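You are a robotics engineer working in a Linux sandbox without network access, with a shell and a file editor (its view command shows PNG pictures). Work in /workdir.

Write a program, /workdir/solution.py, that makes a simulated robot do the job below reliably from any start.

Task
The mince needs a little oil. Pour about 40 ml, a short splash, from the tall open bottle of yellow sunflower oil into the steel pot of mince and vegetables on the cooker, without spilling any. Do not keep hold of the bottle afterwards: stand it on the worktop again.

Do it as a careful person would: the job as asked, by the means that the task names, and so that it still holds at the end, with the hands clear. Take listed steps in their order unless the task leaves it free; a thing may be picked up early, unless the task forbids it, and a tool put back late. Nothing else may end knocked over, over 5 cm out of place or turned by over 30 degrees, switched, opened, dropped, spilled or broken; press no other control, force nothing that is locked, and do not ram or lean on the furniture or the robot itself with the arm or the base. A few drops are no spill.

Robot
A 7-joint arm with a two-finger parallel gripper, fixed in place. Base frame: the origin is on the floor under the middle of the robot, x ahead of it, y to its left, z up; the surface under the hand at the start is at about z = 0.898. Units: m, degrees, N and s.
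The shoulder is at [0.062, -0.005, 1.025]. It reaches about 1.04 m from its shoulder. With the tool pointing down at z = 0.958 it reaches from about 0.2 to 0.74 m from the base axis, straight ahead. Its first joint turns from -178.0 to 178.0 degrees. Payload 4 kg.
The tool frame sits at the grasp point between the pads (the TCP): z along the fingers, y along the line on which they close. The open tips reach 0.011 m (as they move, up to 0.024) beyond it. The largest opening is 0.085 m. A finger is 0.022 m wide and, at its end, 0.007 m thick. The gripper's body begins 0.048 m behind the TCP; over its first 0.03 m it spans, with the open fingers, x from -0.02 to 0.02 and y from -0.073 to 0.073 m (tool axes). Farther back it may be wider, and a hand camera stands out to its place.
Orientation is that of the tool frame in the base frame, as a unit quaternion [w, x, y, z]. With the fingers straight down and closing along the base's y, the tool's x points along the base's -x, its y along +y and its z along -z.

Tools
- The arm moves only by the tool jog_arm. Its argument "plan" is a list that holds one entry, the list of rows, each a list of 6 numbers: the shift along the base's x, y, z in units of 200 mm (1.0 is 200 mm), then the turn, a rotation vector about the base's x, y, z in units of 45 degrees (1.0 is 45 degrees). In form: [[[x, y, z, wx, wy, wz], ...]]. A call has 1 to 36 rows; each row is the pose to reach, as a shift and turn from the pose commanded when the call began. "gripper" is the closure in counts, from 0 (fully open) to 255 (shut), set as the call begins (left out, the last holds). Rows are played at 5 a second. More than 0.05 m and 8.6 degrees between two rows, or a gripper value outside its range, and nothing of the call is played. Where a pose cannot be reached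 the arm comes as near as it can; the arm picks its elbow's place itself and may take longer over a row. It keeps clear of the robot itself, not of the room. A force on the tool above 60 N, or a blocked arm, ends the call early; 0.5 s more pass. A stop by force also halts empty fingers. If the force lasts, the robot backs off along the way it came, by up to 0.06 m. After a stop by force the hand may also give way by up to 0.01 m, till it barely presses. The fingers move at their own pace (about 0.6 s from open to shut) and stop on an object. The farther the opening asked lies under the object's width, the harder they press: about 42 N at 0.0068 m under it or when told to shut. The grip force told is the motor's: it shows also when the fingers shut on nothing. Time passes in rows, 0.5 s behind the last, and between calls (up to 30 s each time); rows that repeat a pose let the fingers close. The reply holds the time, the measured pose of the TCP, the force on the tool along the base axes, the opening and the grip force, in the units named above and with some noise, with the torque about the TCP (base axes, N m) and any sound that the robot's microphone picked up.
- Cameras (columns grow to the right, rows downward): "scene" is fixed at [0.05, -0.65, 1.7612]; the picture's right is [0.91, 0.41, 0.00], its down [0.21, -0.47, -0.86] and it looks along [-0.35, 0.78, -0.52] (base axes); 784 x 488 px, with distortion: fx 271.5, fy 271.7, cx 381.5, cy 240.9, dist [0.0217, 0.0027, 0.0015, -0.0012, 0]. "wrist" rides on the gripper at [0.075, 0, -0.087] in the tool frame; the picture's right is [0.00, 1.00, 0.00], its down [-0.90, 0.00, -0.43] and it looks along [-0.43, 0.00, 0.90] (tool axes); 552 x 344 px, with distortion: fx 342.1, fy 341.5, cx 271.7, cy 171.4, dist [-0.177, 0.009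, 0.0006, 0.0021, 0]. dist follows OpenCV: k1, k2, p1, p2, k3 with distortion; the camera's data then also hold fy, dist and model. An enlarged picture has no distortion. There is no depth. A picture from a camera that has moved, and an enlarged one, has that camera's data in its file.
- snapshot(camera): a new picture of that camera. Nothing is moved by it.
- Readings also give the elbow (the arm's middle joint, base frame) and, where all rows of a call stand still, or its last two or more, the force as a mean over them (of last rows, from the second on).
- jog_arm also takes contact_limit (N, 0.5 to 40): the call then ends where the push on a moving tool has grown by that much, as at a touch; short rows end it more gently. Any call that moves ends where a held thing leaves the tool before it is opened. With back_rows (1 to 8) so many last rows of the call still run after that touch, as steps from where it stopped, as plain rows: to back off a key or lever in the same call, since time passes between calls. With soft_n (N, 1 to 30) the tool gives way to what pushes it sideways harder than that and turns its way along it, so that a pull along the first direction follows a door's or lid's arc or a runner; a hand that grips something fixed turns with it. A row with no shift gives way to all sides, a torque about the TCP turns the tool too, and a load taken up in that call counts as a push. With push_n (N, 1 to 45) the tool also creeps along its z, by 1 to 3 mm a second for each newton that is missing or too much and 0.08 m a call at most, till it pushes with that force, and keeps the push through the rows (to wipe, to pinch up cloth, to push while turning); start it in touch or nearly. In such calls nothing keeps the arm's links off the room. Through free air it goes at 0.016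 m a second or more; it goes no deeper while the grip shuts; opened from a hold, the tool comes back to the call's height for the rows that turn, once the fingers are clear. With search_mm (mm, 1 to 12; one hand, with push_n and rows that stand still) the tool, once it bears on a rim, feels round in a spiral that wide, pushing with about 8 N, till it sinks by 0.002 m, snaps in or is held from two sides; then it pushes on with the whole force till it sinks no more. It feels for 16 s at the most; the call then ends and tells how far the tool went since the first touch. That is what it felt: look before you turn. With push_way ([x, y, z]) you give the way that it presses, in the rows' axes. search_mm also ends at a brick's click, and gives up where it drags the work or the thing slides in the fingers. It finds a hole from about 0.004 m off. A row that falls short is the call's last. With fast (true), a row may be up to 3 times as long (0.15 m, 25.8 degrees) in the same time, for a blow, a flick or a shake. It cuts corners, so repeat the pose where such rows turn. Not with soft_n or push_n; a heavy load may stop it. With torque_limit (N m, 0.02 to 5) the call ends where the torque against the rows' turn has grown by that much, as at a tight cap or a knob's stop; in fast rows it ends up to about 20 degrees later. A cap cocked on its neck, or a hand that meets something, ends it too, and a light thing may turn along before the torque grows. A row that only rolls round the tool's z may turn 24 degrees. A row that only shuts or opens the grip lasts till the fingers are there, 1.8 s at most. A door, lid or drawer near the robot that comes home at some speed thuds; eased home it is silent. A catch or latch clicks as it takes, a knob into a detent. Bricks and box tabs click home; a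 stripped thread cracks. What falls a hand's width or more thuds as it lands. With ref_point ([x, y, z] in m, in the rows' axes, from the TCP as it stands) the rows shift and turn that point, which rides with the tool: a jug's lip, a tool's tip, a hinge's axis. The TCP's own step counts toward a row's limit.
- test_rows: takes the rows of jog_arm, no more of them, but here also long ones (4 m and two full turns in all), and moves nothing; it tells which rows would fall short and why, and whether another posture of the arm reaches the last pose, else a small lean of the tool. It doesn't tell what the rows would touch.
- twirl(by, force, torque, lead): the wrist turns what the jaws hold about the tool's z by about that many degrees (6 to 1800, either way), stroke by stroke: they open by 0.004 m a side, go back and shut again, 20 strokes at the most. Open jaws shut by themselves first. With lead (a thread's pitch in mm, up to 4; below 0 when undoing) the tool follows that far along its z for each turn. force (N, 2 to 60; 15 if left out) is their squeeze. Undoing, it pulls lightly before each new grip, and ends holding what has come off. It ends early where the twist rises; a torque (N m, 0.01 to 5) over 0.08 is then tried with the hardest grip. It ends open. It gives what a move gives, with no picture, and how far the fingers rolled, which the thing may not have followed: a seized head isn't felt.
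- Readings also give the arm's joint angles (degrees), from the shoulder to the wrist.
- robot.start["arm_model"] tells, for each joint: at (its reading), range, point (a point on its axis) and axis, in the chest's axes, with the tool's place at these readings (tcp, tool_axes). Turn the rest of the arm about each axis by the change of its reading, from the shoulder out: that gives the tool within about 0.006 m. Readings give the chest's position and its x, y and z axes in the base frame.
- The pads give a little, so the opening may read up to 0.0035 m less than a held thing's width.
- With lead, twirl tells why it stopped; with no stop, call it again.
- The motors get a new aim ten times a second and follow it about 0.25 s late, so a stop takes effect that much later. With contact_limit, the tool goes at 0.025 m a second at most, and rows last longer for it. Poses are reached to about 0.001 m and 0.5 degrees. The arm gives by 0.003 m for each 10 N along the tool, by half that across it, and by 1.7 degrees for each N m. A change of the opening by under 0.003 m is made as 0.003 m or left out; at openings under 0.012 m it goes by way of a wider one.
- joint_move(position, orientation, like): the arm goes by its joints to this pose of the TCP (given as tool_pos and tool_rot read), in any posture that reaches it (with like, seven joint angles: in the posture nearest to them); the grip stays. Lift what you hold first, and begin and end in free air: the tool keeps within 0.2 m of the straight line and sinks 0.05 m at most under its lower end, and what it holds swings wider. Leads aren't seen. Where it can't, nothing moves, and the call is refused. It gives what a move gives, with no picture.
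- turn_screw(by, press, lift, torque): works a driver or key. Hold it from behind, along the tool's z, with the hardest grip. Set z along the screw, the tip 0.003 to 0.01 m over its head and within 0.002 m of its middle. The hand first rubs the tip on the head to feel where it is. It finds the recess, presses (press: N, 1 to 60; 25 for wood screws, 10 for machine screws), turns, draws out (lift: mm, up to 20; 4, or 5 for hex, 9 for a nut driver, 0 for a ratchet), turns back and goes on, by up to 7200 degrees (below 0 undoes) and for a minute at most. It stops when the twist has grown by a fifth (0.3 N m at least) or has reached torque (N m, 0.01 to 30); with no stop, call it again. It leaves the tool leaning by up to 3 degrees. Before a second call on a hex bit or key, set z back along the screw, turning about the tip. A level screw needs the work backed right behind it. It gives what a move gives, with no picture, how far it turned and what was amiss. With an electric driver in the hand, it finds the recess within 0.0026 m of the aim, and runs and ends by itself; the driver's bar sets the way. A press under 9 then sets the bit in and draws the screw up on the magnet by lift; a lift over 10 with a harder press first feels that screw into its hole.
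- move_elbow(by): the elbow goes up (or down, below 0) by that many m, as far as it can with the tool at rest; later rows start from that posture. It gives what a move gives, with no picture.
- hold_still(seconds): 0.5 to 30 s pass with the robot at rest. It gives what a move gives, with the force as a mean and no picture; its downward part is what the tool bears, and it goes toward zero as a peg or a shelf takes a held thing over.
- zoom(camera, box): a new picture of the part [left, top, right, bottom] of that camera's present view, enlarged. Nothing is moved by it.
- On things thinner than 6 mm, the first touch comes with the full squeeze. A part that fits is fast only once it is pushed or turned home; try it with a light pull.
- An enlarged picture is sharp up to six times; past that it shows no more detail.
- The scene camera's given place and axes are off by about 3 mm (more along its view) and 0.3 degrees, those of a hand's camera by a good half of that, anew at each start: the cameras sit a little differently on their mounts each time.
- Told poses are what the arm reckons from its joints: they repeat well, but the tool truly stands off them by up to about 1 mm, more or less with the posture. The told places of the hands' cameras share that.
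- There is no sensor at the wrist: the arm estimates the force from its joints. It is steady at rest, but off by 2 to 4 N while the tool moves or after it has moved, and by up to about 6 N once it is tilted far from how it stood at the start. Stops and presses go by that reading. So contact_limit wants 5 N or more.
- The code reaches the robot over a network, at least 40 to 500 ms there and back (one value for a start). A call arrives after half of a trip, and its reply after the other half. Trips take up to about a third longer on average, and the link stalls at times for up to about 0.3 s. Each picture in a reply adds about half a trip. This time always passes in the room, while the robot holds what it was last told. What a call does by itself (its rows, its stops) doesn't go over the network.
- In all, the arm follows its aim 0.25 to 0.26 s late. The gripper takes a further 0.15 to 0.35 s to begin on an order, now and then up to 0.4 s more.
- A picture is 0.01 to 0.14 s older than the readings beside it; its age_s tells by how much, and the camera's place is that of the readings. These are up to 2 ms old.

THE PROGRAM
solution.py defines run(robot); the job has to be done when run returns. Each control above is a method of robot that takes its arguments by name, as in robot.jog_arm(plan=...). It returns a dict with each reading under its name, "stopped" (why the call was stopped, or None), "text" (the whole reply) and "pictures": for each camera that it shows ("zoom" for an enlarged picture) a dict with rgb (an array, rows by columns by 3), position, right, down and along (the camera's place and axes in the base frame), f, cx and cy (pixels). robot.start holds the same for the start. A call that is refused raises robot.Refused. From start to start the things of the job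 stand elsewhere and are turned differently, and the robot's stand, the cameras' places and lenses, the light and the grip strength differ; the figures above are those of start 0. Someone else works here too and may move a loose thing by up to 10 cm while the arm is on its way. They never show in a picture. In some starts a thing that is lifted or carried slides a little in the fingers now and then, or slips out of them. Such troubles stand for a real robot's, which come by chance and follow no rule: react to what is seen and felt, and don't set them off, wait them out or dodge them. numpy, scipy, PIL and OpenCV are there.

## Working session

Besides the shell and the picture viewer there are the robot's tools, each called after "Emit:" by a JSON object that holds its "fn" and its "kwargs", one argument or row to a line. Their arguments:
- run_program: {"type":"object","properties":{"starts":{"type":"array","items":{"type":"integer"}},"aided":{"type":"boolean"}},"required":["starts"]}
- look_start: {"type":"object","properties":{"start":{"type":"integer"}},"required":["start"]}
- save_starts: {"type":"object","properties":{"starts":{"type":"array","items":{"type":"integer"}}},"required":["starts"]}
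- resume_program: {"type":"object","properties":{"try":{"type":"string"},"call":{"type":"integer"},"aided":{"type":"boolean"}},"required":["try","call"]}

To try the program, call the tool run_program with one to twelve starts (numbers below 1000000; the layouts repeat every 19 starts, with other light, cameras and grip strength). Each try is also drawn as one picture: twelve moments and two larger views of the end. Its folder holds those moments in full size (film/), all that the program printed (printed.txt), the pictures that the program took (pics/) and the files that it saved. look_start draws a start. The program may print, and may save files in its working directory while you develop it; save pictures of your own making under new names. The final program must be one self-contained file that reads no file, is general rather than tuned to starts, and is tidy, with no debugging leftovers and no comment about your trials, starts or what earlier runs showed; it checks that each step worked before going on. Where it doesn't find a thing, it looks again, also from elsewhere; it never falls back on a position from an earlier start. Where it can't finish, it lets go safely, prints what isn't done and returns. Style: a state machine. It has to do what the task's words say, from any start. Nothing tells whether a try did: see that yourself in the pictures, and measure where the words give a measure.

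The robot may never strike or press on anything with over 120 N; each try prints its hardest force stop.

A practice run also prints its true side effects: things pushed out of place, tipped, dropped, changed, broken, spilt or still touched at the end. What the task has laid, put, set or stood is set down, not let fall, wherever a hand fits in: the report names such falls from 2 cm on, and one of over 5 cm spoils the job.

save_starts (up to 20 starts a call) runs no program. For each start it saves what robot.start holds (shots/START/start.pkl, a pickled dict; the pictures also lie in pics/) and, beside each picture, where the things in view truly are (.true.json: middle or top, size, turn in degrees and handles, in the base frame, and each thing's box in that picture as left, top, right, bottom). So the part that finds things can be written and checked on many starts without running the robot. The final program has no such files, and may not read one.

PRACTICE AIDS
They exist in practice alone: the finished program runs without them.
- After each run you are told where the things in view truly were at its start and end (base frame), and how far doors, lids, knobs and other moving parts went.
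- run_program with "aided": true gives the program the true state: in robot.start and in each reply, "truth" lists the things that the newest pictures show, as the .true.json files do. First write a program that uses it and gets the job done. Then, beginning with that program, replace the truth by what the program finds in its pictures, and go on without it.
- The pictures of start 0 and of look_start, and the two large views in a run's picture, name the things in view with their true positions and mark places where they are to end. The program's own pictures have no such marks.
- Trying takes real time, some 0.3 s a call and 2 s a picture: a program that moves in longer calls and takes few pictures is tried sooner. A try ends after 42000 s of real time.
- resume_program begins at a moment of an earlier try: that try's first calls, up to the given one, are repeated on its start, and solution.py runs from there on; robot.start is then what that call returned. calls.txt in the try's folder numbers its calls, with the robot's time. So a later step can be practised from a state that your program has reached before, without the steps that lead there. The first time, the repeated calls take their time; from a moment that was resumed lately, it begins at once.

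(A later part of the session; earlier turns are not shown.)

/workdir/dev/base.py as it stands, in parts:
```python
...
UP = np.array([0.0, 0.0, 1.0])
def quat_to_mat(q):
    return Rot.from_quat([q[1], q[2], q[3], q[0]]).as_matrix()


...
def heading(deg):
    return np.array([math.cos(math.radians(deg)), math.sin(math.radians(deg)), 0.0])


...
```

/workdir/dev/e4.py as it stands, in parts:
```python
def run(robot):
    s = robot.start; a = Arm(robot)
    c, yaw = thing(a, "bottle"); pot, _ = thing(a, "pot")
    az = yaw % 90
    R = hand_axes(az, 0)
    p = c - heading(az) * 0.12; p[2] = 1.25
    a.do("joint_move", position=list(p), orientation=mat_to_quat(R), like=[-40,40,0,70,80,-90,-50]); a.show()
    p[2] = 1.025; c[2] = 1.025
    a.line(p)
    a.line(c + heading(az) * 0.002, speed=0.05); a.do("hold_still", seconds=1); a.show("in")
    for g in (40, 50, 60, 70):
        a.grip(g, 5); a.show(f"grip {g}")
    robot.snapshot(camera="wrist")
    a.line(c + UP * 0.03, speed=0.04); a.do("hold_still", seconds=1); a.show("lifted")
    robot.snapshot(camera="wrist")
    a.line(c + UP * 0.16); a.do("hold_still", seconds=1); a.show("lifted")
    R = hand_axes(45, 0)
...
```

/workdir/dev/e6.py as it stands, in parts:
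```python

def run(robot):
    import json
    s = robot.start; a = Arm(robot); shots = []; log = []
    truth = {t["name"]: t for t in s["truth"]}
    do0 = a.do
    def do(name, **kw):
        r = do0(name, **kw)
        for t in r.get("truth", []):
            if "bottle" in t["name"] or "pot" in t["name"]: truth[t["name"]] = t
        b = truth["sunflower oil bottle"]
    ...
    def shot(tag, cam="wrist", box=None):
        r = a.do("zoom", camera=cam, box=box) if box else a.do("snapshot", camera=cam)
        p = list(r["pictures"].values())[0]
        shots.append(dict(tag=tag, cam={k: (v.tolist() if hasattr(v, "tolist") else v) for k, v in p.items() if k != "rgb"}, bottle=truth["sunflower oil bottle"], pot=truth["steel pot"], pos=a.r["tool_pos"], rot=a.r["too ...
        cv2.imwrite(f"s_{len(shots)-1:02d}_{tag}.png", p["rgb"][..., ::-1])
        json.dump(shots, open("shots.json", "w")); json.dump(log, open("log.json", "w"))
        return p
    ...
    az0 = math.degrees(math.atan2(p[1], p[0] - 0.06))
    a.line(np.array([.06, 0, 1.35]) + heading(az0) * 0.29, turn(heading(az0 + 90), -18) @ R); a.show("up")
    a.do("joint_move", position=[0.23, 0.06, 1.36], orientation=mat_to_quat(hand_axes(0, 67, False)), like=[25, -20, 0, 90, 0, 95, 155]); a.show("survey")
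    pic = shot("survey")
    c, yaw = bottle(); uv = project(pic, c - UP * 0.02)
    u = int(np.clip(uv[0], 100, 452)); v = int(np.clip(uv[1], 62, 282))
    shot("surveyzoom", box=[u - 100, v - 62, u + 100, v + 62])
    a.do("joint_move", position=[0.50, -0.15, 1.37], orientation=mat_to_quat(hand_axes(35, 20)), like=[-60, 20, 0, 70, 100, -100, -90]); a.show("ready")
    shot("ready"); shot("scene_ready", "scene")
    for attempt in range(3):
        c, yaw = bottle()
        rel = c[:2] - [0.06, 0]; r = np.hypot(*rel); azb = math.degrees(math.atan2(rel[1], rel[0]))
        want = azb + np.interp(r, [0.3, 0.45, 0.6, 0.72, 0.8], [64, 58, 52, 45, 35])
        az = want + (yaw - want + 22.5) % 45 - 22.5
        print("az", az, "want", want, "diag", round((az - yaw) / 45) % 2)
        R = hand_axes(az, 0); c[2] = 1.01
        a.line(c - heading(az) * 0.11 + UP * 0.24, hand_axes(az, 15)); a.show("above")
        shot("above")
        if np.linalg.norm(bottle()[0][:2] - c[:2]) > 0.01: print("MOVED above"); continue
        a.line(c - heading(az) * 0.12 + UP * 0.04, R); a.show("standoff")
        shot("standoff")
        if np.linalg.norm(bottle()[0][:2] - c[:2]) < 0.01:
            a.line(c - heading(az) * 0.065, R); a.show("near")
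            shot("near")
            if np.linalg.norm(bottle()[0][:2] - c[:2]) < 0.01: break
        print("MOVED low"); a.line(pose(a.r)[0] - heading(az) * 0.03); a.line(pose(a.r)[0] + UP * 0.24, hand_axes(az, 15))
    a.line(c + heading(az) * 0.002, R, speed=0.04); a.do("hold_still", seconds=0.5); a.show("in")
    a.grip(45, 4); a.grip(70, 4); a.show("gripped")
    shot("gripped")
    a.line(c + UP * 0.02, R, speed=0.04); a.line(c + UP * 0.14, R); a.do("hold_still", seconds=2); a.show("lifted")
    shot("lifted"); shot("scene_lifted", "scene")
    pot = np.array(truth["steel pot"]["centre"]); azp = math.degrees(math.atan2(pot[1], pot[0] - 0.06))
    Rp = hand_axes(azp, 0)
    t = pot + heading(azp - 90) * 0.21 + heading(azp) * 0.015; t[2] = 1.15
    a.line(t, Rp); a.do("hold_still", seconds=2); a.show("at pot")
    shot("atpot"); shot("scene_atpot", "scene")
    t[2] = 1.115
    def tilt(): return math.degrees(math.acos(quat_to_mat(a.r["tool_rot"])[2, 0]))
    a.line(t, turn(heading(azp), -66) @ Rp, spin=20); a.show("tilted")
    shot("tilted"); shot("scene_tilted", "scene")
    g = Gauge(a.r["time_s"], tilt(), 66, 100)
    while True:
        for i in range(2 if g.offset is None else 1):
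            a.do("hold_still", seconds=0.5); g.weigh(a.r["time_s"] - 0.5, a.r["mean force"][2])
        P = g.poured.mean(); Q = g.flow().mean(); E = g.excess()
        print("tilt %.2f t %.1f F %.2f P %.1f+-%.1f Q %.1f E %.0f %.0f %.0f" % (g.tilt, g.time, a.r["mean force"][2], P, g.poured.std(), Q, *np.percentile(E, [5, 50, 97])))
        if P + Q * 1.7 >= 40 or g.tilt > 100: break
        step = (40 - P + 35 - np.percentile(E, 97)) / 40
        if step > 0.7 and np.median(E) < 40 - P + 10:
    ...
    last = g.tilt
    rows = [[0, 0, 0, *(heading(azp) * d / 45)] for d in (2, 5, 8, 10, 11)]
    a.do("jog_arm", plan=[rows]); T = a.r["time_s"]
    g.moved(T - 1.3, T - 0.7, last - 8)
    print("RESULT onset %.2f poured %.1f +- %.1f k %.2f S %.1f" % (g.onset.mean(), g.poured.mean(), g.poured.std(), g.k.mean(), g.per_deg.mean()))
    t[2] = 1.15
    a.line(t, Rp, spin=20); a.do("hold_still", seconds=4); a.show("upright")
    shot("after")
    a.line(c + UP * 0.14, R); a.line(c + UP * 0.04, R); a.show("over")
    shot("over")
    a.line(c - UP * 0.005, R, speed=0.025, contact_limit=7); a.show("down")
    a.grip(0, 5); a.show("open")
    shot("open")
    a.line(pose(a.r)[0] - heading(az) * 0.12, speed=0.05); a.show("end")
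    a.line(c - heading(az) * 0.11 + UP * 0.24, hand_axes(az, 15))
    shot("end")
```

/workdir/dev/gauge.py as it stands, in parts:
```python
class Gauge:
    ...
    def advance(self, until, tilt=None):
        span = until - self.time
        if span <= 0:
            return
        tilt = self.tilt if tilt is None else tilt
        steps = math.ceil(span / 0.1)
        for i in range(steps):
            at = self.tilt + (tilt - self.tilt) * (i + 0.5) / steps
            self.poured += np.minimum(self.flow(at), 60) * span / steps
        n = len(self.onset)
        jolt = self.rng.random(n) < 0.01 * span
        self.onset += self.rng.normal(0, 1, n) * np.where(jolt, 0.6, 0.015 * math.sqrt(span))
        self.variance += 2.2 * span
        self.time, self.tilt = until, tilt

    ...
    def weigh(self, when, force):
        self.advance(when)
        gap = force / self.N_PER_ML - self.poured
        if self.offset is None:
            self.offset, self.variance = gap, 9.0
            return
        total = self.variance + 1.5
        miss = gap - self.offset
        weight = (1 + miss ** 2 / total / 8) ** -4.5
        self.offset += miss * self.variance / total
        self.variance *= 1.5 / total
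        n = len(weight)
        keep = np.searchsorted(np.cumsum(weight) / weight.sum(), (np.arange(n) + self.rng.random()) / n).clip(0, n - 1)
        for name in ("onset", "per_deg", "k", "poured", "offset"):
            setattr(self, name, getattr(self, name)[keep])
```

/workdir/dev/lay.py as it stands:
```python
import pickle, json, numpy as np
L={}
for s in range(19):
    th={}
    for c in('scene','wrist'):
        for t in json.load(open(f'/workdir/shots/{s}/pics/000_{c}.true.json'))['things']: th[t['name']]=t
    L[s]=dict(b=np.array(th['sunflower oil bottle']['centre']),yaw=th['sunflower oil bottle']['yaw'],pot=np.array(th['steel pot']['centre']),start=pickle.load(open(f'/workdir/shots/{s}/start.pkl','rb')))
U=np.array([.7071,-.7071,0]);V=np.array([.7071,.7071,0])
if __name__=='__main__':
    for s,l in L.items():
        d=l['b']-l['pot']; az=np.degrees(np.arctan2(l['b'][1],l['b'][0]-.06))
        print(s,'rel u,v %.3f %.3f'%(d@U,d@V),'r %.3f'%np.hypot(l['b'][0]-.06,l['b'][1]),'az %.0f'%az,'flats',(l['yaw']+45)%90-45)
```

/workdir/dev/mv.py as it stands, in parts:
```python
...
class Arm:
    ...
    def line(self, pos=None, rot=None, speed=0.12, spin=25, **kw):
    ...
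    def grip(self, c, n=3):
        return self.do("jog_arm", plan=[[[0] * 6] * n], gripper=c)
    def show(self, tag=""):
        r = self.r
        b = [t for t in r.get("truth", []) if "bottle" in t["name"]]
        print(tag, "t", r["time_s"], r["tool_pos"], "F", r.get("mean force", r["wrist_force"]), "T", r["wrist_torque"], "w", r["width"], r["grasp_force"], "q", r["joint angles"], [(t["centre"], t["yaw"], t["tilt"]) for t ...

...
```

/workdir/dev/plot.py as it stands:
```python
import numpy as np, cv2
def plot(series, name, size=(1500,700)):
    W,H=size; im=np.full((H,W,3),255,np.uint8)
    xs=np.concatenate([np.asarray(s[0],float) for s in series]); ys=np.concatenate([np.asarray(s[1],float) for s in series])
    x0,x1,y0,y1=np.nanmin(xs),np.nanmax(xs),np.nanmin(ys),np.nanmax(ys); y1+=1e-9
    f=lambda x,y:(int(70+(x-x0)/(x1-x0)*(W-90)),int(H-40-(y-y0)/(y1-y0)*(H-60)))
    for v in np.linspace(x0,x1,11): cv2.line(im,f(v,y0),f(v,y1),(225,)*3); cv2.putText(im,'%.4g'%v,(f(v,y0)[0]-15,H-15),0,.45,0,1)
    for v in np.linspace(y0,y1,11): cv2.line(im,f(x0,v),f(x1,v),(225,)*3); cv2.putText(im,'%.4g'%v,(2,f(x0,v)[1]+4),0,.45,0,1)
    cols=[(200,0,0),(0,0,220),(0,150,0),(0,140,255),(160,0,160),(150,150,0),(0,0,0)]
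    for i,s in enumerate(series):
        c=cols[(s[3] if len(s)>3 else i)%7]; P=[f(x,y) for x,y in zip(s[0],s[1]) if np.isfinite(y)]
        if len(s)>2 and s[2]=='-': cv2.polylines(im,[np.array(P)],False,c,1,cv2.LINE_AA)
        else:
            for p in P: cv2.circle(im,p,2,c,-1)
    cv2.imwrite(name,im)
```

```bash
cd /workdir/dev; cat > showlog.py <<'E'
import json,sys,numpy as np
from base import quat_to_mat
for d in sys.argv[1:]:
    print(d); L=json.load(open(f'../runs/{d}/log.json')); last=None
    for l in L:
        if l['w']>0.084 and last is None: continue
        R=quat_to_mat(l['rot']); rel=R.T@(np.array(l['b'])-l['pos'])
        key=(l['w'],round(l['g']/3),*np.round(rel/0.003))
        if key!=last: print('  ',l['call'],l['t'],'z',l['pos'][2],'w',l['w'],'g',l['g'],'rel',(rel*1000).round(0),l['yaw'],l['tilt'])
        last=key
E
grep -h "^az\|MOVED\|STOPPED\|reach" ../runs/007_*/printed.txt; python3 showlog.py 007_start0 007_start1 007_start14 | awk 'NR<200' | grep -v hold_still | head -90
```

```text
az 43.0 want 51.39330648430828 diag 1
STOPPED stopped in row 14: the force on the tool changed by as much as was asked; the commanded pose now lies on the row's line, as far along as the tool got
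out of reach, approached as far as the arm can row 5 (row 5: the arm would meet the robot's body; short by 0.021 m and 3.0 degrees)
az 85.0 want 73.02759020068731 diag 0
STOPPED stopped in row 4: the force on the tool changed by as much as was asked; the commanded pose now lies on the row's line, as far along as the tool got
az 58.0 want 73.3409927733541 diag 0
STOPPED stopped in row 14: the force on the tool changed by as much as was asked; the commanded pose now lies on the row's line, as far along as the tool got
007_start0
   jog_arm 33.1 z 1.0099 w 0.0748 g 21.0 rel [46.  0.  5.] -6.0 0
   jog_arm 34.7 z 1.0101 w 0.0691 g 33.7 rel [47.  1.  6.] -6.0 0
   jog_arm 36.2 z 1.0297 w 0.0691 g 33.5 rel [46. -0.  7.] -5.0 0
   jog_arm 67.6 z 1.116 w 0.0691 g 35.0 rel [46. -0.  7.] 24.0 72
   jog_arm 71.5 z 1.1158 w 0.0691 g 34.1 rel [45. -1.  7.] 26.0 74
   jog_arm 78.7 z 1.1148 w 0.0691 g 34.3 rel [46.  0.  7.] 30.0 78
   jog_arm 81.9 z 1.115 w 0.0691 g 34.6 rel [46. -1.  7.] 31.0 79
   jog_arm 93.8 z 1.1141 w 0.0691 g 33.6 rel [45. -0.  7.] 36.0 83
   jog_arm 97.0 z 1.1157 w 0.0691 g 34.1 rel [46. -0.  8.] 37.0 84
   jog_arm 100.2 z 1.1146 w 0.0691 g 34.8 rel [46. -0.  7.] 39.0 86
   jog_arm 120.5 z 1.1504 w 0.0691 g 33.7 rel [47.  0.  6.] -5.0 0
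   jog_arm 132.5 z 1.1503 w 0.0675 g 35.2 rel [47.  0.  7.] -5.0 0
   jog_arm 138.0 z 1.0103 w 0.0675 g 35.5 rel [47.  0.  8.] -5.0 0
   jog_arm 140.0 z 1.0102 w 0.0853 g 0.1 rel [46. -0.  7.] -5.0 0
   jog_arm 144.6 z 1.0107 w 0.0853 g 0.1 rel [ 45.  -0. 127.] -5.0 0
   jog_arm 148.4 z 1.2498 w 0.0853 g 0.1 rel [-157.   -1.  163.] -5.0 0
007_start1
   jog_arm 38.9 z 1.0099 w 0.0745 g 12.7 rel [47. -0.  0.] 176.0 0
   jog_arm 40.6 z 1.0099 w 0.0728 g 20.4 rel [47. -0.  1.] 176.0 0
   jog_arm 44.7 z 1.1504 w 0.0725 g 23.7 rel [12.  0. -1.] 175.0 0
   jog_arm 54.6 z 1.1495 w 0.0725 g 23.3 rel [ 8.  0. -2.] 136.0 1
   jog_arm 68.2 z 1.1153 w 0.0728 g 23.8 rel [ 7.  0. -2.] 132.0 69
   jog_arm 71.8 z 1.1159 w 0.0728 g 23.7 rel [ 7. -0. -1.] 133.0 70
   jog_arm 79.6 z 1.1144 w 0.0728 g 24.1 rel [ 8.  0. -2.] 132.0 73
   jog_arm 83.2 z 1.1158 w 0.0728 g 23.6 rel [ 7.  0. -2.] 130.0 75
   jog_arm 94.0 z 1.1147 w 0.0728 g 24.1 rel [ 7.  0. -1.] 127.0 80
   jog_arm 108.3 z 1.115 w 0.0728 g 23.8 rel [ 6.  0. -2.] 119.0 85
   jog_arm 115.5 z 1.1149 w 0.0728 g 23.7 rel [ 7. -0. -2.] 95.0 88
   jog_arm 129.1 z 1.1498 w 0.0725 g 22.9 rel [ 7.  1. -2.] 136.0 1
   jog_arm 141.1 z 1.1497 w 0.072 g 22.8 rel [ 3. -0. -2.] 170.0 1
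   jog_arm 147.4 z 1.0538 w 0.0848 g 0.1 rel [ 2. -1.  0.] 171.0 0
   jog_arm 152.2 z 1.0539 w 0.0848 g 0.0 rel [  2.   1. 120.] 171.0 0
   jog_arm 155.5 z 1.2503 w 0.0848 g 0.0 rel [-159.    0.  157.] 171.0 0
007_start14
   jog_arm 41.7 z 1.0114 w 0.0731 g 14.0 rel [46. -0. -1.] 148.0 0
   jog_arm 43.8 z 1.0115 w 0.0673 g 31.3 rel [45. -1.  0.] 148.0 0
   jog_arm 45.6 z 1.0291 w 0.0673 g 21.5 rel [45. -0.  1.] 148.0 1
   snapshot 66.5 z 1.1146 w 0.0673 g 22.2 rel [45. -2.  1.] 138.0 66
   jog_arm 70.1 z 1.1152 w 0.0677 g 22.0 rel [46. -2.  1.] 137.0 69
   jog_arm 73.3 z 1.1155 w 0.0677 g 22.4 rel [46. -3.  1.] 138.0 71
   jog_arm 110.5 z 1.1152 w 0.0677 g 22.8 rel [47. -1.  0.] 141.0 87
   jog_arm 117.7 z 1.1148 w 0.0677 g 22.7 rel [45. -2.  1.] 137.0 77
   jog_arm 124.6 z 1.1506 w 0.0673 g 21.1 rel [43. -1.  0.] 137.0 0
   jog_arm 136.4 z 1.1501 w 0.0673 g 21.5 rel [45.  0.  0.] 148.0 0
   jog_arm 144.0 z 1.0113 w 0.085 g 0.1 rel [45. -2.  0.] 148.0 0
   jog_arm 148.5 z 1.0114 w 0.085 g 0.0 rel [ 45.  -2. 120.] 148.0 0
   jog_arm 152.3 z 1.2502 w 0.085 g 0.0 rel [-160.   -1.  156.] 148.0 0
```

```bash
cd /workdir/dev; cat > sheet.py <<'E'
import sys,glob,cv2,numpy as np
def sheet(ims,c,name,scale=1):
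    h=max(a.shape[0] for a in ims);w=max(a.shape[1] for a in ims)
    l=[np.pad(a,((0,h-a.shape[0]),(0,w-a.shape[1]),(0,0))) for a in ims]
    while len(l)%c: l.append(np.zeros_like(l[0]))
    im=np.vstack([np.hstack(l[i:i+c]) for i in range(0,len(l),c)])
    cv2.imwrite(name,cv2.resize(im,None,fx=scale,fy=scale,interpolation=cv2.INTER_AREA if scale<1 else cv2.INTER_CUBIC))
if __name__=='__main__':
    ims=[]
    for pat in sys.argv[3:]:
        for f in sorted(glob.glob('/workdir/runs/'+pat)):
            a=cv2.imread(f); cv2.putText(a,f.split('/')[3]+' '+f.split('/')[-1][:-4],(4,16),0,.55,(0,0,255),2); ims.append(a)
    sheet(ims,int(sys.argv[1]),'/workdir/v.png',float(sys.argv[2]))
E
python3 sheet.py 4 0.8 '007_start1/s_0[0-2]*' '007_start1/s_0[4-8]*' '007_start1/s_1[024]*' '007_start1/s_17*' '007_start14/s_0[0-2]*' '007_start14/s_04*' '007_start0/s_0[5-8]*'
```

```text
(no output)
```

View /workdir/v.png

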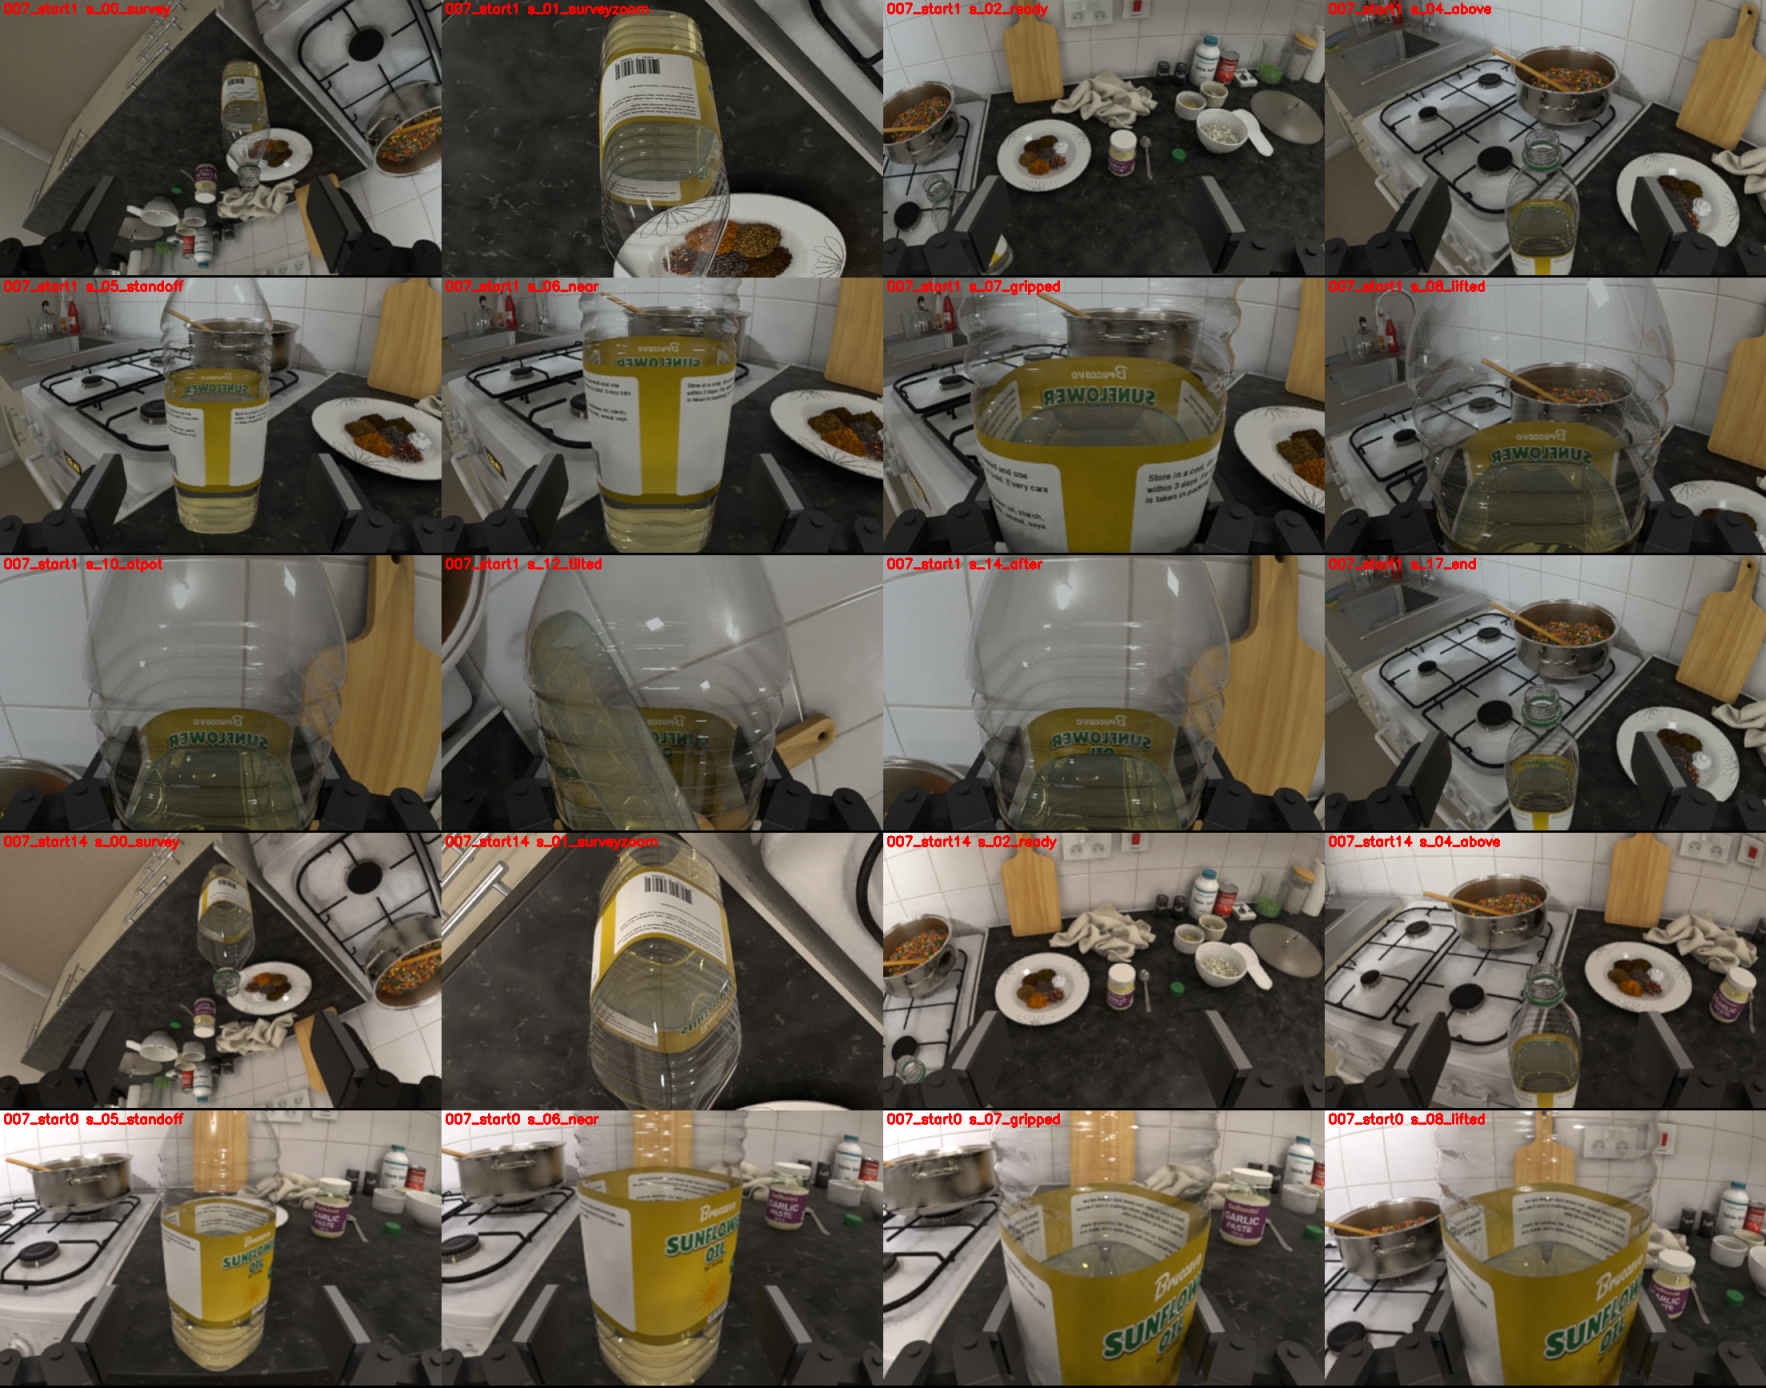

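```bash
cd /workdir/dev; python3 - <<'E'
s=open('e6.py').read()
s=s.replace('''def run(robot):
    import json''','''import builtins
def print(*a):
    builtins.print(*a, file=open("out.txt", "a"))
    if str(a[0]).startswith(("RESULT", "MOVED", "az", "out of")): builtins.print(*a)
def run(robot):
    import json''')
s=s.replace('c[2] = 1.01\n','c[2] = 1.02\n').replace('a.grip(45, 4); a.grip(70, 4);','a.grip(36 if round((az - yaw) / 45) % 2 else 45, 5);')
s=s.replace('    shot("ready"); shot("scene_ready", "scene")\n','    shot("scene_ready", "scene")\n').replace('; shot("scene_lifted", "scene")','').replace('shot("tilted"); ','')
s=s.replace('-66) @ Rp','-72) @ Rp').replace('tilt(), 66, 100','tilt(), 72, 96').replace('a.line(c + UP * 0.04, R); a.show("over")','a.line(c + UP * 0.055, R); a.show("over")').replace('    shot("open")\n','').replace('    shot("over")\n','')
s=s.replace('a.line(c - heading(az) * 0.12 + UP * 0.04, R)','a.line(c - heading(az) * 0.12 + UP * 0.05, R)')
open('e6.py','w').write(s)
s=open('gauge.py').read().replace('gap, 9.0','gap, 2.5').replace('0.01 * span','0.003 * span'); open('gauge.py','w').write(s)
E
cat base.py mv.py gauge.py e6.py > ../solution.py
```

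```text
(no output)
```

Emit:
{"fn": "run_program", "kwargs": {
  "starts": [0,1,2,3,4,5,6,8,9,10,12,14],
  "aided": true
}}

```text
start 0: the program ran to its end; ended at 142 s after 81 calls; force stops 0; side effects: none; picture: runs/008_start0/film.png
truly, at the start (base frame, m): sunflower oil bottle middle [0.511, -0.051, 1.056], turned -2.0 degrees; steel pot middle [0.613, 0.524, 0.991], turned -105.0 degrees; medium burner cap middle [0.432, 0.335, 0.919], turned -45.0 degrees; pan support middle [0.521, 0.419, 0.918], turned -45.0 degrees; back right burner knob middle [0.331, 0.197, 0.828], turned to 0.0 degrees (shut 0.0, open 170.0); front right burner knob middle [0.384, 0.144, 0.828], turned to 0.0 degrees (shut 0.0, open 170.0); wooden spoon middle [0.564, 0.509, 1.013], turned -20.0 degrees
truly, at the end (base frame, m): sunflower oil bottle middle [0.518, -0.046, 1.056], turned -10.0 degrees; steel pot middle [0.613, 0.524, 0.991], turned -105.0 degrees
truly, parts that move: back right burner knob turns from 0 (shut) to 170 (open) degrees: 0 at the start, 0 to 0 on the way, 0 at the end; front right burner knob turns from 0 (shut) to 170 (open) degrees: 0 at the start, 0 to 0 on the way, 0 at the end; top drawer slides from 0 (shut) to 475 (open) mm: 0 at the start, 0 to 0 on the way, 0 at the end; second drawer slides from 0 (shut) to 475 (open) mm: 0 at the start, 0 to 0 on the way, 0 at the end; socket switch turns from -7 (shut) to 7 (open) degrees: -7 at the start, -7 to -7 on the way, -7 at the end; second socket switch turns from -7 (shut) to 7 (open) degrees: 7 at the start, 7 to 7 on the way, 7 at the end
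az 43.0 want 51.39330648430828 diag 1
RESULT onset 87.07 poured 41.3 +- 7.8 k 6.32 S 40.0

start 1: the program ran to its end; ended at 146 s after 74 calls; force stops 0; side effects: none; picture: runs/008_start1/film.png
truly, at the start (base frame, m): sunflower oil bottle middle [0.479, 0.107, 1.056], turned 175.0 degrees; steel pot middle [0.577, 0.559, 0.991], turned -105.0 degrees; small burner cap middle [0.194, 0.572, 0.919], turned -45.0 degrees; oven temperature knob middle [0.145, 0.383, 0.828], turned to 0.0 degrees (shut 0.0, open 270.0); back left burner knob middle [0.059, 0.469, 0.828], turned to 0.0 degrees (shut 0.0, open 170.0)
truly, at the end (base frame, m): sunflower oil bottle middle [0.479, 0.106, 1.056], turned 179.0 degrees; steel pot middle [0.577, 0.559, 0.991], turned -105.0 degrees; jar lid middle [0.834, 0.021, 1.02], turned -85.0 degrees
truly, parts that move: oven temperature knob turns from 0 (shut) to 270 (open) degrees: 0 at the start, 0 to 0 on the way, 0 at the end; back left burner knob turns from 0 (shut) to 170 (open) degrees: 0 at the start, 0 to 0 on the way, 0 at the end; front right burner knob turns from 0 (shut) to 170 (open) degrees: 0 at the start, 0 to 0 on the way, 0 at the end; back right burner knob turns from 0 (shut) to 170 (open) degrees: 0 at the start, 0 to 0 on the way, 0 at the end
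out of reach, approached as far as the arm can row 5 (row 5: the arm would meet the robot's body; short by 0.021 m and 3.0 degrees)
az 85.0 want 73.02759020068731 diag 0
RESULT onset 86.26 poured 39.3 +- 7.9 k 6.29 S 39.4

start 2: the program ran to its end; ended at 130 s after 75 calls; force stops 0; side effects: none; picture: runs/008_start2/film.png
truly, at the start (base frame, m): sunflower oil bottle middle [0.503, -0.069, 1.056], turned 13.0 degrees; steel pot middle [0.577, 0.488, 0.991], turned -105.0 degrees; medium burner cap middle [0.397, 0.299, 0.919], turned -45.0 degrees; front right burner knob middle [0.349, 0.109, 0.828], turned to 0.0 degrees (shut 0.0, open 170.0); back right burner knob middle [0.296, 0.162, 0.828], turned to 0.0 degrees (shut 0.0, open 170.0); pan support middle [0.485, 0.384, 0.918], turned -45.0 degrees
truly, at the end (base frame, m): sunflower oil bottle middle [0.507, -0.062, 1.056], turned 12.0 degrees; steel pot middle [0.577, 0.488, 0.991], turned -105.0 degrees
truly, parts that move: front right burner knob turns from 0 (shut) to 170 (open) degrees: 0 at the start, 0 to 0 on the way, 0 at the end; back right burner knob turns from 0 (shut) to 170 (open) degrees: 0 at the start, 0 to 0 on the way, 0 at the end; top drawer slides from 0 (shut) to 475 (open) mm: 0 at the start, 0 to 0 on the way, 0 at the end; second drawer slides from 0 (shut) to 475 (open) mm: 0 at the start, 0 to 0 on the way, 0 at the end; socket switch turns from -7 (shut) to 7 (open) degrees: -7 at the start, -7 to -7 on the way, -7 at the end; second socket switch turns from -7 (shut) to 7 (open) degrees: 7 at the start, 7 to 7 on the way, 7 at the end
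az 58.0 want 49.213305366050214 diag 1
RESULT onset 88.28 poured 37.4 +- 7.7 k 6.32 S 40.2

start 3: the program ran to its end; ended at 162 s after 79 calls; force stops 0; side effects: none; picture: runs/008_start3/film.png
truly, at the start (base frame, m): sunflower oil bottle middle [0.514, -0.066, 1.056], turned -24.0 degrees; steel pot middle [0.577, 0.559, 0.991], turned -105.0 degrees; medium burner cap middle [0.397, 0.37, 0.919], turned -45.0 degrees; back right burner knob middle [0.296, 0.232, 0.828], turned to 0.0 degrees (shut 0.0, open 170.0); front right burner knob middle [0.349, 0.179, 0.828], turned to 0.0 degrees (shut 0.0, open 170.0); pan support middle [0.485, 0.454, 0.918], turned -45.0 degrees
truly, at the end (base frame, m): sunflower oil bottle middle [0.514, -0.067, 1.056], turned -25.0 degrees; steel pot middle [0.577, 0.559, 0.991], turned -105.0 degrees
truly, parts that move: back right burner knob turns from 0 (shut) to 170 (open) degrees: 0 at the start, 0 to 0 on the way, 0 at the end; front right burner knob turns from 0 (shut) to 170 (open) degrees: 0 at the start, 0 to 0 on the way, 0 at the end; top drawer slides from 0 (shut) to 475 (open) mm: 0 at the start, 0 to 0 on the way, 0 at the end; second drawer slides from 0 (shut) to 475 (open) mm: 0 at the start, 0 to 0 on the way, 0 at the end; socket switch turns from -7 (shut) to 7 (open) degrees: -7 at the start, -7 to -7 on the way, -7 at the end; second socket switch turns from -7 (shut) to 7 (open) degrees: 7 at the start, 7 to 7 on the way, 7 at the end
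az 66.0 want 49.377710325482155 diag 0
RESULT onset 88.97 poured 40.1 +- 8.2 k 6.14 S 39.7

start 4: the program ran to its end; ended at 146 s after 78 calls; force stops 0; side effects: none; picture: runs/008_start4/film.png
truly, at the start (base frame, m): sunflower oil bottle middle [0.542, -0.066, 1.056], turned -69.0 degrees; steel pot middle [0.542, 0.524, 0.991], turned -105.0 degrees; medium burner cap middle [0.361, 0.334, 0.919], turned -45.0 degrees; wooden spoon middle [0.493, 0.509, 1.013], turned -20.0 degrees; pan support middle [0.45, 0.419, 0.918], turned -45.0 degrees; small burner cap middle [0.159, 0.537, 0.919], turned -45.0 degrees; pan support middle [0.247, 0.622, 0.918], turned -45.0 degrees
truly, at the end (base frame, m): sunflower oil bottle middle [0.542, -0.066, 1.056], turned -70.0 degrees; steel pot middle [0.542, 0.524, 0.991], turned -105.0 degrees; jar lid middle [0.799, -0.014, 1.02], turned -85.0 degrees; garlic paste jar middle [0.799, -0.014, 0.971], turned -85.0 degrees
truly, parts that move: top drawer slides from 0 (shut) to 475 (open) mm: 0 at the start, 0 to 0 on the way, 0 at the end; front right burner knob turns from 0 (shut) to 170 (open) degrees: 0 at the start, 0 to 0 on the way, 0 at the end; second drawer slides from 0 (shut) to 475 (open) mm: 0 at the start, 0 to 0 on the way, 0 at the end; back right burner knob turns from 0 (shut) to 170 (open) degrees: 0 at the start, 0 to 0 on the way, 0 at the end; socket switch turns from -7 (shut) to 7 (open) degrees: -7 at the start, -7 to -7 on the way, -7 at the end; second socket switch turns from -7 (shut) to 7 (open) degrees: 7 at the start, 7 to 7 on the way, 7 at the end
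out of reach, approached as far as the arm can row 8 (row 8: the arm would meet the robot's body; short by 0.005 m and 1.0 degrees)
az 66.0 want 48.74310138741584 diag 1
RESULT onset 89.19 poured 46.8 +- 12.9 k 6.15 S 39.2

start 5: the program ran to its end; ended at 137 s after 74 calls; force stops 0; side effects: none; picture: runs/008_start5/film.png
truly, at the start (base frame, m): sunflower oil bottle middle [0.473, 0.005, 1.056], turned -175.0 degrees; steel pot middle [0.542, 0.595, 0.991], turned -105.0 degrees; medium burner cap middle [0.361, 0.405, 0.919], turned -45.0 degrees; pan support middle [0.45, 0.49, 0.918], turned -45.0 degrees; wooden spoon middle [0.493, 0.58, 1.013], turned -20.0 degrees; back right burner knob middle [0.26, 0.268, 0.828], turned to 0.0 degrees (shut 0.0, open 170.0); front right burner knob middle [0.313, 0.215, 0.828], turned to 0.0 degrees (shut 0.0, open 170.0)
truly, at the end (base frame, m): sunflower oil bottle middle [0.472, 0.005, 1.056], turned -175.0 degrees; steel pot middle [0.542, 0.595, 0.991], turned -105.0 degrees
truly, parts that move: back right burner knob turns from 0 (shut) to 170 (open) degrees: 0 at the start, 0 to 0 on the way, 0 at the end; front right burner knob turns from 0 (shut) to 170 (open) degrees: 0 at the start, 0 to 0 on the way, 0 at the end; top drawer slides from 0 (shut) to 475 (open) mm: 0 at the start, 0 to 0 on the way, 0 at the end; second drawer slides from 0 (shut) to 475 (open) mm: 0 at the start, 0 to 0 on the way, 0 at the end; socket switch turns from -7 (shut) to 7 (open) degrees: -7 at the start, -7 to -7 on the way, -7 at the end; second socket switch turns from -7 (shut) to 7 (open) degrees: 7 at the start, 7 to 7 on the way, 7 at the end
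az 49.999999999999986 want 60.17240900939184 diag 1
RESULT onset 86.05 poured 40.5 +- 9.2 k 6.27 S 40.0

start 6: the program ran to its end; ended at 152 s after 72 calls; force stops 0; side effects: none; picture: runs/008_start6/film.png
truly, at the start (base frame, m): sunflower oil bottle middle [0.71, -0.109, 1.056], turned 147.0 degrees; steel pot middle [0.613, 0.524, 0.991], turned -105.0 degrees; front right burner knob middle [0.384, 0.144, 0.828], turned to 0.0 degrees (shut 0.0, open 170.0); medium burner cap middle [0.432, 0.335, 0.919], turned -45.0 degrees
truly, at the end (base frame, m): sunflower oil bottle middle [0.712, -0.109, 1.056], turned 143.0 degrees; steel pot middle [0.613, 0.524, 0.991], turned -105.0 degrees; jar lid middle [0.87, -0.014, 1.02], turned -85.0 degrees; garlic paste jar middle [0.87, -0.014, 0.971], turned -85.0 degrees
truly, parts that move: front right burner knob turns from 0 (shut) to 170 (open) degrees: 0 at the start, 0 to 0 on the way, 0 at the end; socket switch turns from -7 (shut) to 7 (open) degrees: -7 at the start, -7 to -7 on the way, -7 at the end; second socket switch turns from -7 (shut) to 7 (open) degrees: 7 at the start, 7 to 7 on the way, 7 at the end
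az 57.000000000000014 want 39.034418347788815 diag 0
RESULT onset 86.68 poured 40.3 +- 11.3 k 6.14 S 39.9

start 8: the program ran to its end; ended at 153 s after 78 calls; force stops 0; side effects: none; picture: runs/008_start8/film.png
truly, at the start (base frame, m): sunflower oil bottle middle [0.59, -0.061, 1.056], turned 109.0 degrees; steel pot middle [0.613, 0.595, 0.991], turned -105.0 degrees
truly, at the end (base frame, m): sunflower oil bottle middle [0.592, -0.055, 1.056], turned 109.0 degrees; steel pot middle [0.613, 0.595, 0.991], turned -105.0 degrees
truly, parts that move: top drawer slides from 0 (shut) to 475 (open) mm: 0 at the start, 0 to 0 on the way, 0 at the end; front right burner knob turns from 0 (shut) to 170 (open) degrees: 0 at the start, 0 to 0 on the way, 0 at the end; second drawer slides from 0 (shut) to 475 (open) mm: 0 at the start, 0 to 0 on the way, 0 at the end; socket switch turns from -7 (shut) to 7 (open) degrees: -7 at the start, -7 to -7 on the way, -7 at the end; second socket switch turns from -7 (shut) to 7 (open) degrees: 7 at the start, 7 to 7 on the way, 7 at the end
az 64.0 want 48.094515806302624 diag 1
RESULT onset 88.77 poured 39.3 +- 9.7 k 6.22 S 39.8

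start 9: the program ran to its end; ended at 147 s after 76 calls; force stops 0; side effects: none; picture: runs/008_start9/film.png
truly, at the start (base frame, m): sunflower oil bottle middle [0.709, -0.119, 1.056], turned -31.0 degrees; steel pot middle [0.613, 0.524, 0.991], turned -105.0 degrees; medium burner cap middle [0.432, 0.335, 0.919], turned -45.0 degrees; front right burner knob middle [0.384, 0.144, 0.828], turned to 0.0 degrees (shut 0.0, open 170.0); back right burner knob middle [0.331, 0.197, 0.828], turned to 0.0 degrees (shut 0.0, open 170.0)
truly, at the end (base frame, m): sunflower oil bottle middle [0.708, -0.12, 1.056], turned -31.0 degrees; steel pot middle [0.613, 0.524, 0.991], turned -105.0 degrees; jar lid middle [0.87, -0.014, 1.02], turned -85.0 degrees; garlic paste jar middle [0.87, -0.014, 0.971], turned -85.0 degrees
truly, parts that move: front right burner knob turns from 0 (shut) to 170 (open) degrees: 0 at the start, 0 to 0 on the way, 0 at the end; back right burner knob turns from 0 (shut) to 170 (open) degrees: 0 at the start, 0 to 0 on the way, 0 at the end; socket switch turns from -7 (shut) to 7 (open) degrees: -7 at the start, -7 to -7 on the way, -7 at the end; second socket switch turns from -7 (shut) to 7 (open) degrees: 7 at the start, 7 to 7 on the way, 7 at the end
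az 59.0 want 38.1202377653392 diag 0
RESULT onset 88.04 poured 39.5 +- 6.7 k 6.25 S 40.0

start 10: the program ran to its end; ended at 166 s after 77 calls; force stops 0; side effects: none; picture: runs/008_start10/film.png
truly, at the start (base frame, m): sunflower oil bottle middle [0.569, -0.093, 1.056], turned -80.0 degrees; steel pot middle [0.577, 0.559, 0.991], turned -105.0 degrees
truly, at the end (base frame, m): sunflower oil bottle middle [0.577, -0.081, 1.056], turned -80.0 degrees; steel pot middle [0.577, 0.559, 0.991], turned -105.0 degrees
truly, parts that move: top drawer slides from 0 (shut) to 475 (open) mm: 0 at the start, 0 to 0 on the way, 0 at the end; front right burner knob turns from 0 (shut) to 170 (open) degrees: 0 at the start, 0 to 0 on the way, 0 at the end; second drawer slides from 0 (shut) to 475 (open) mm: 0 at the start, 0 to 0 on the way, 0 at the end; socket switch turns from -7 (shut) to 7 (open) degrees: -7 at the start, -7 to -7 on the way, -7 at the end; second socket switch turns from -7 (shut) to 7 (open) degrees: 7 at the start, 7 to 7 on the way, 7 at the end
az 55.0 want 44.94857962837036 diag 1
RESULT onset 88.26 poured 38.6 +- 13.1 k 6.20 S 40.4

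start 12: the program ran to its end; ended at 155 s after 77 calls; force stops 0; side effects: none; picture: runs/008_start12/film.png
truly, at the start (base frame, m): sunflower oil bottle middle [0.605, 0.152, 1.056], turned -117.0 degrees; steel pot middle [0.613, 0.595, 0.991], turned -105.0 degrees
truly, at the end (base frame, m): sunflower oil bottle middle [0.604, 0.152, 1.056], turned -118.0 degrees; steel pot middle [0.613, 0.595, 0.991], turned -105.0 degrees; jar lid middle [0.87, 0.057, 1.02], turned -85.0 degrees; garlic paste jar middle [0.87, 0.057, 0.971], turned -85.0 degrees; spice plate middle [0.785, 0.241, 0.933], turned -45.0 degrees
truly, parts that move: front right burner knob turns from 0 (shut) to 170 (open) degrees: 0 at the start, 0 to 0 on the way, 0 at the end; back right burner knob turns from 0 (shut) to 170 (open) degrees: 0 at the start, 0 to 0 on the way, 0 at the end; socket switch turns from -7 (shut) to 7 (open) degrees: -7 at the start, -7 to -7 on the way, -7 at the end; second socket switch turns from -7 (shut) to 7 (open) degrees: 7 at the start, 7 to 7 on the way, 7 at the end
az 62.999999999999986 want 68.9517602371141 diag 0
RESULT onset 85.30 poured 38.6 +- 9.5 k 6.42 S 40.3

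start 14: the program ran to its end; ended at 141 s after 71 calls; force stops 0; side effects: none; picture: runs/008_start14/film.png
truly, at the start (base frame, m): sunflower oil bottle middle [0.414, 0.074, 1.056], turned 148.0 degrees; steel pot middle [0.577, 0.559, 0.991], turned -105.0 degrees; medium burner cap middle [0.397, 0.37, 0.919], turned -45.0 degrees; small burner cap middle [0.194, 0.572, 0.919], turned -45.0 degrees; oven temperature knob middle [0.145, 0.383, 0.828], turned to 0.0 degrees (shut 0.0, open 270.0)
truly, at the end (base frame, m): sunflower oil bottle middle [0.413, 0.074, 1.056], turned 148.0 degrees; steel pot middle [0.577, 0.559, 0.991], turned -105.0 degrees
truly, parts that move: oven temperature knob turns from 0 (shut) to 270 (open) degrees: 0 at the start, 0 to 0 on the way, 0 at the end; front right burner knob turns from 0 (shut) to 170 (open) degrees: 0 at the start, 0 to 0 on the way, 0 at the end; back right burner knob turns from 0 (shut) to 170 (open) degrees: 0 at the start, 0 to 0 on the way, 0 at the end; top drawer slides from 0 (shut) to 475 (open) mm: 0 at the start, 0 to 0 on the way, 0 at the end; socket switch turns from -7 (shut) to 7 (open) degrees: -7 at the start, -7 to -7 on the way, -7 at the end; second socket switch turns from -7 (shut) to 7 (open) degrees: 7 at the start, 7 to 7 on the way, 7 at the end
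az 58.0 want 73.3409927733541 diag 0
RESULT onset 85.66 poured 42.5 +- 11.4 k 6.20 S 40.0
```

```bash
cd /workdir/dev
python3 - <<'E'
import json,glob,numpy as np
from base import *
for d in sorted(glob.glob('../runs/008_*')):
    S=json.load(open(d+'/shots.json')); L=json.load(open(d+'/log.json')); o=d[8:]
    for s in S:
        if s['tag'] in('gripped','lifted','atpot','after'):
            R=quat_to_mat(s['rot']); b=s['bottle']; rel=R.T@(np.array(b['centre'])-s['pos']); az=np.degrees(np.arctan2(R[1,2],R[0,2]))
            o+=' | %s %s y%.0f t%d'%(s['tag'][:3],(rel*1000).round().astype(int).tolist(),(b['yaw']-az+22.5)%90-22.5,b['tilt'])
    g=[(l['g'],l['w']) for l in L if l['w']<.083]; g=np.array(g)
    Q=np.array([l['q'] for l in L if l['t']>20])
    print(o,'g %.0f-%.0f w %.4f'%(g[:,0].min(),g[:,0].max(),np.median(g[:,1])),'j4 %.0f j6 %.0f'%(Q[:,3].max(),Q[:,5].min()))
# first differences while still, before onset
D={}
for d in glob.glob('../runs/00[78]_*'):
    L=json.load(open(d+'/log.json')); n=0
    for a,b in zip(L,L[1:]):
        if a['call']=='hold_still' and b['call']=='hold_still':
            n+=1; t=np.degrees(np.arccos(quat_to_mat(a['rot'])[2,0])); df=(np.array(b['f'])-a['f'])/.00902
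            if t<84.5: D.setdefault(('z',n),[]).append(df[2])
            D.setdefault(('xy',min(n,3)),[]).extend(df[:2])
        else: n=0
for k,v in sorted(D.items()): print(k,len(v),np.mean(v).round(2),np.var(v).round(1),np.abs(v).max().round(1))
E
```

```text
008_start0 | gri [36, 1, 12] y36 t0 | lif [36, 0, 11] y36 t0 | atp [35, 1, 11] y35 t1 | aft [36, 1, 12] y36 t0 g 22-24 w 0.0780 j4 126 j6 -103
008_start1 | gri [36, 0, 0] y1 t0 | lif [30, 0, 0] y4 t0 | atp [31, 0, 1] y3 t0 | aft [28, 0, 0] y4 t1 g 11-14 w 0.0748 j4 108 j6 -112
008_start10 | gri [36, 0, 3] y43 t0 | lif [35, 0, 4] y44 t0 | atp [35, 1, 3] y44 t0 | aft [19, 0, 1] y45 t3 g 15-17 w 0.0781 j4 100 j6 -109
008_start12 | gri [37, 0, 0] y-1 t0 | lif [36, 0, 0] y-0 t0 | atp [36, 0, -1] y-0 t0 | aft [36, 0, -1] y-1 t0 g 10-12 w 0.0752 j4 112 j6 -95
008_start14 | gri [36, -1, -1] y-0 t0 | lif [36, 0, -1] y1 t0 | atp [34, -1, 0] y-0 t0 | aft [34, -1, -1] y-0 t0 g 14-16 w 0.0734 j4 141 j6 -113
008_start2 | gri [36, 0, 0] y45 t0 | lif [22, 1, -2] y44 t5 | atp [22, 1, -3] y44 t4 | aft [22, 1, -2] y44 t5 g 18-21 w 0.0780 j4 109 j6 -113
008_start3 | gri [35, 0, 0] y-1 t0 | lif [36, 0, -1] y-1 t0 | atp [36, -1, 0] y-1 t0 | aft [36, -1, 0] y-1 t0 g 15-17 w 0.0736 j4 100 j6 -114
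008_start4 | gri [36, 0, 0] y45 t0 | lif [36, 0, -1] y45 t0 | atp [36, 0, 0] y45 t0 | aft [36, 0, 0] y45 t0 g 18-19 w 0.0779 j4 101 j6 -113
008_start5 | gri [36, 0, -1] y44 t0 | lif [35, 0, 0] y44 t0 | atp [36, 0, 0] y44 t0 | aft [35, 0, 0] y44 t0 g 14-17 w 0.0781 j4 132 j6 -107
008_start6 | gri [36, 1, 1] y-2 t0 | lif [32, 0, 0] y-5 t0 | atp [31, 1, 1] y-4 t0 | aft [32, 0, 0] y-5 t1 g 13-15 w 0.0741 j4 92 j6 -104
008_start8 | gri [35, 0, 2] y43 t0 | lif [35, 0, 3] y43 t0 | atp [32, 0, 2] y45 t3 | aft [28, 0, 1] y45 t4 g 15-17 w 0.0770 j4 91 j6 -110
008_start9 | gri [36, -1, 0] y-0 t0 | lif [31, 0, -1] y0 t0 | atp [31, 0, -1] y-0 t0 | aft [31, 0, -2] y-0 t0 g 14-16 w 0.0728 j4 92 j6 -108
('xy', 1) 372 -0.4 24.4 73.2
('xy', 2) 44 -0.08 2.5 3.3
('xy', 3) 84 -0.01 2.2 4.4
('z', 1) 129 -0.71 32.6 55.4
('z', 2) 4 0.0 3.1 2.2
```

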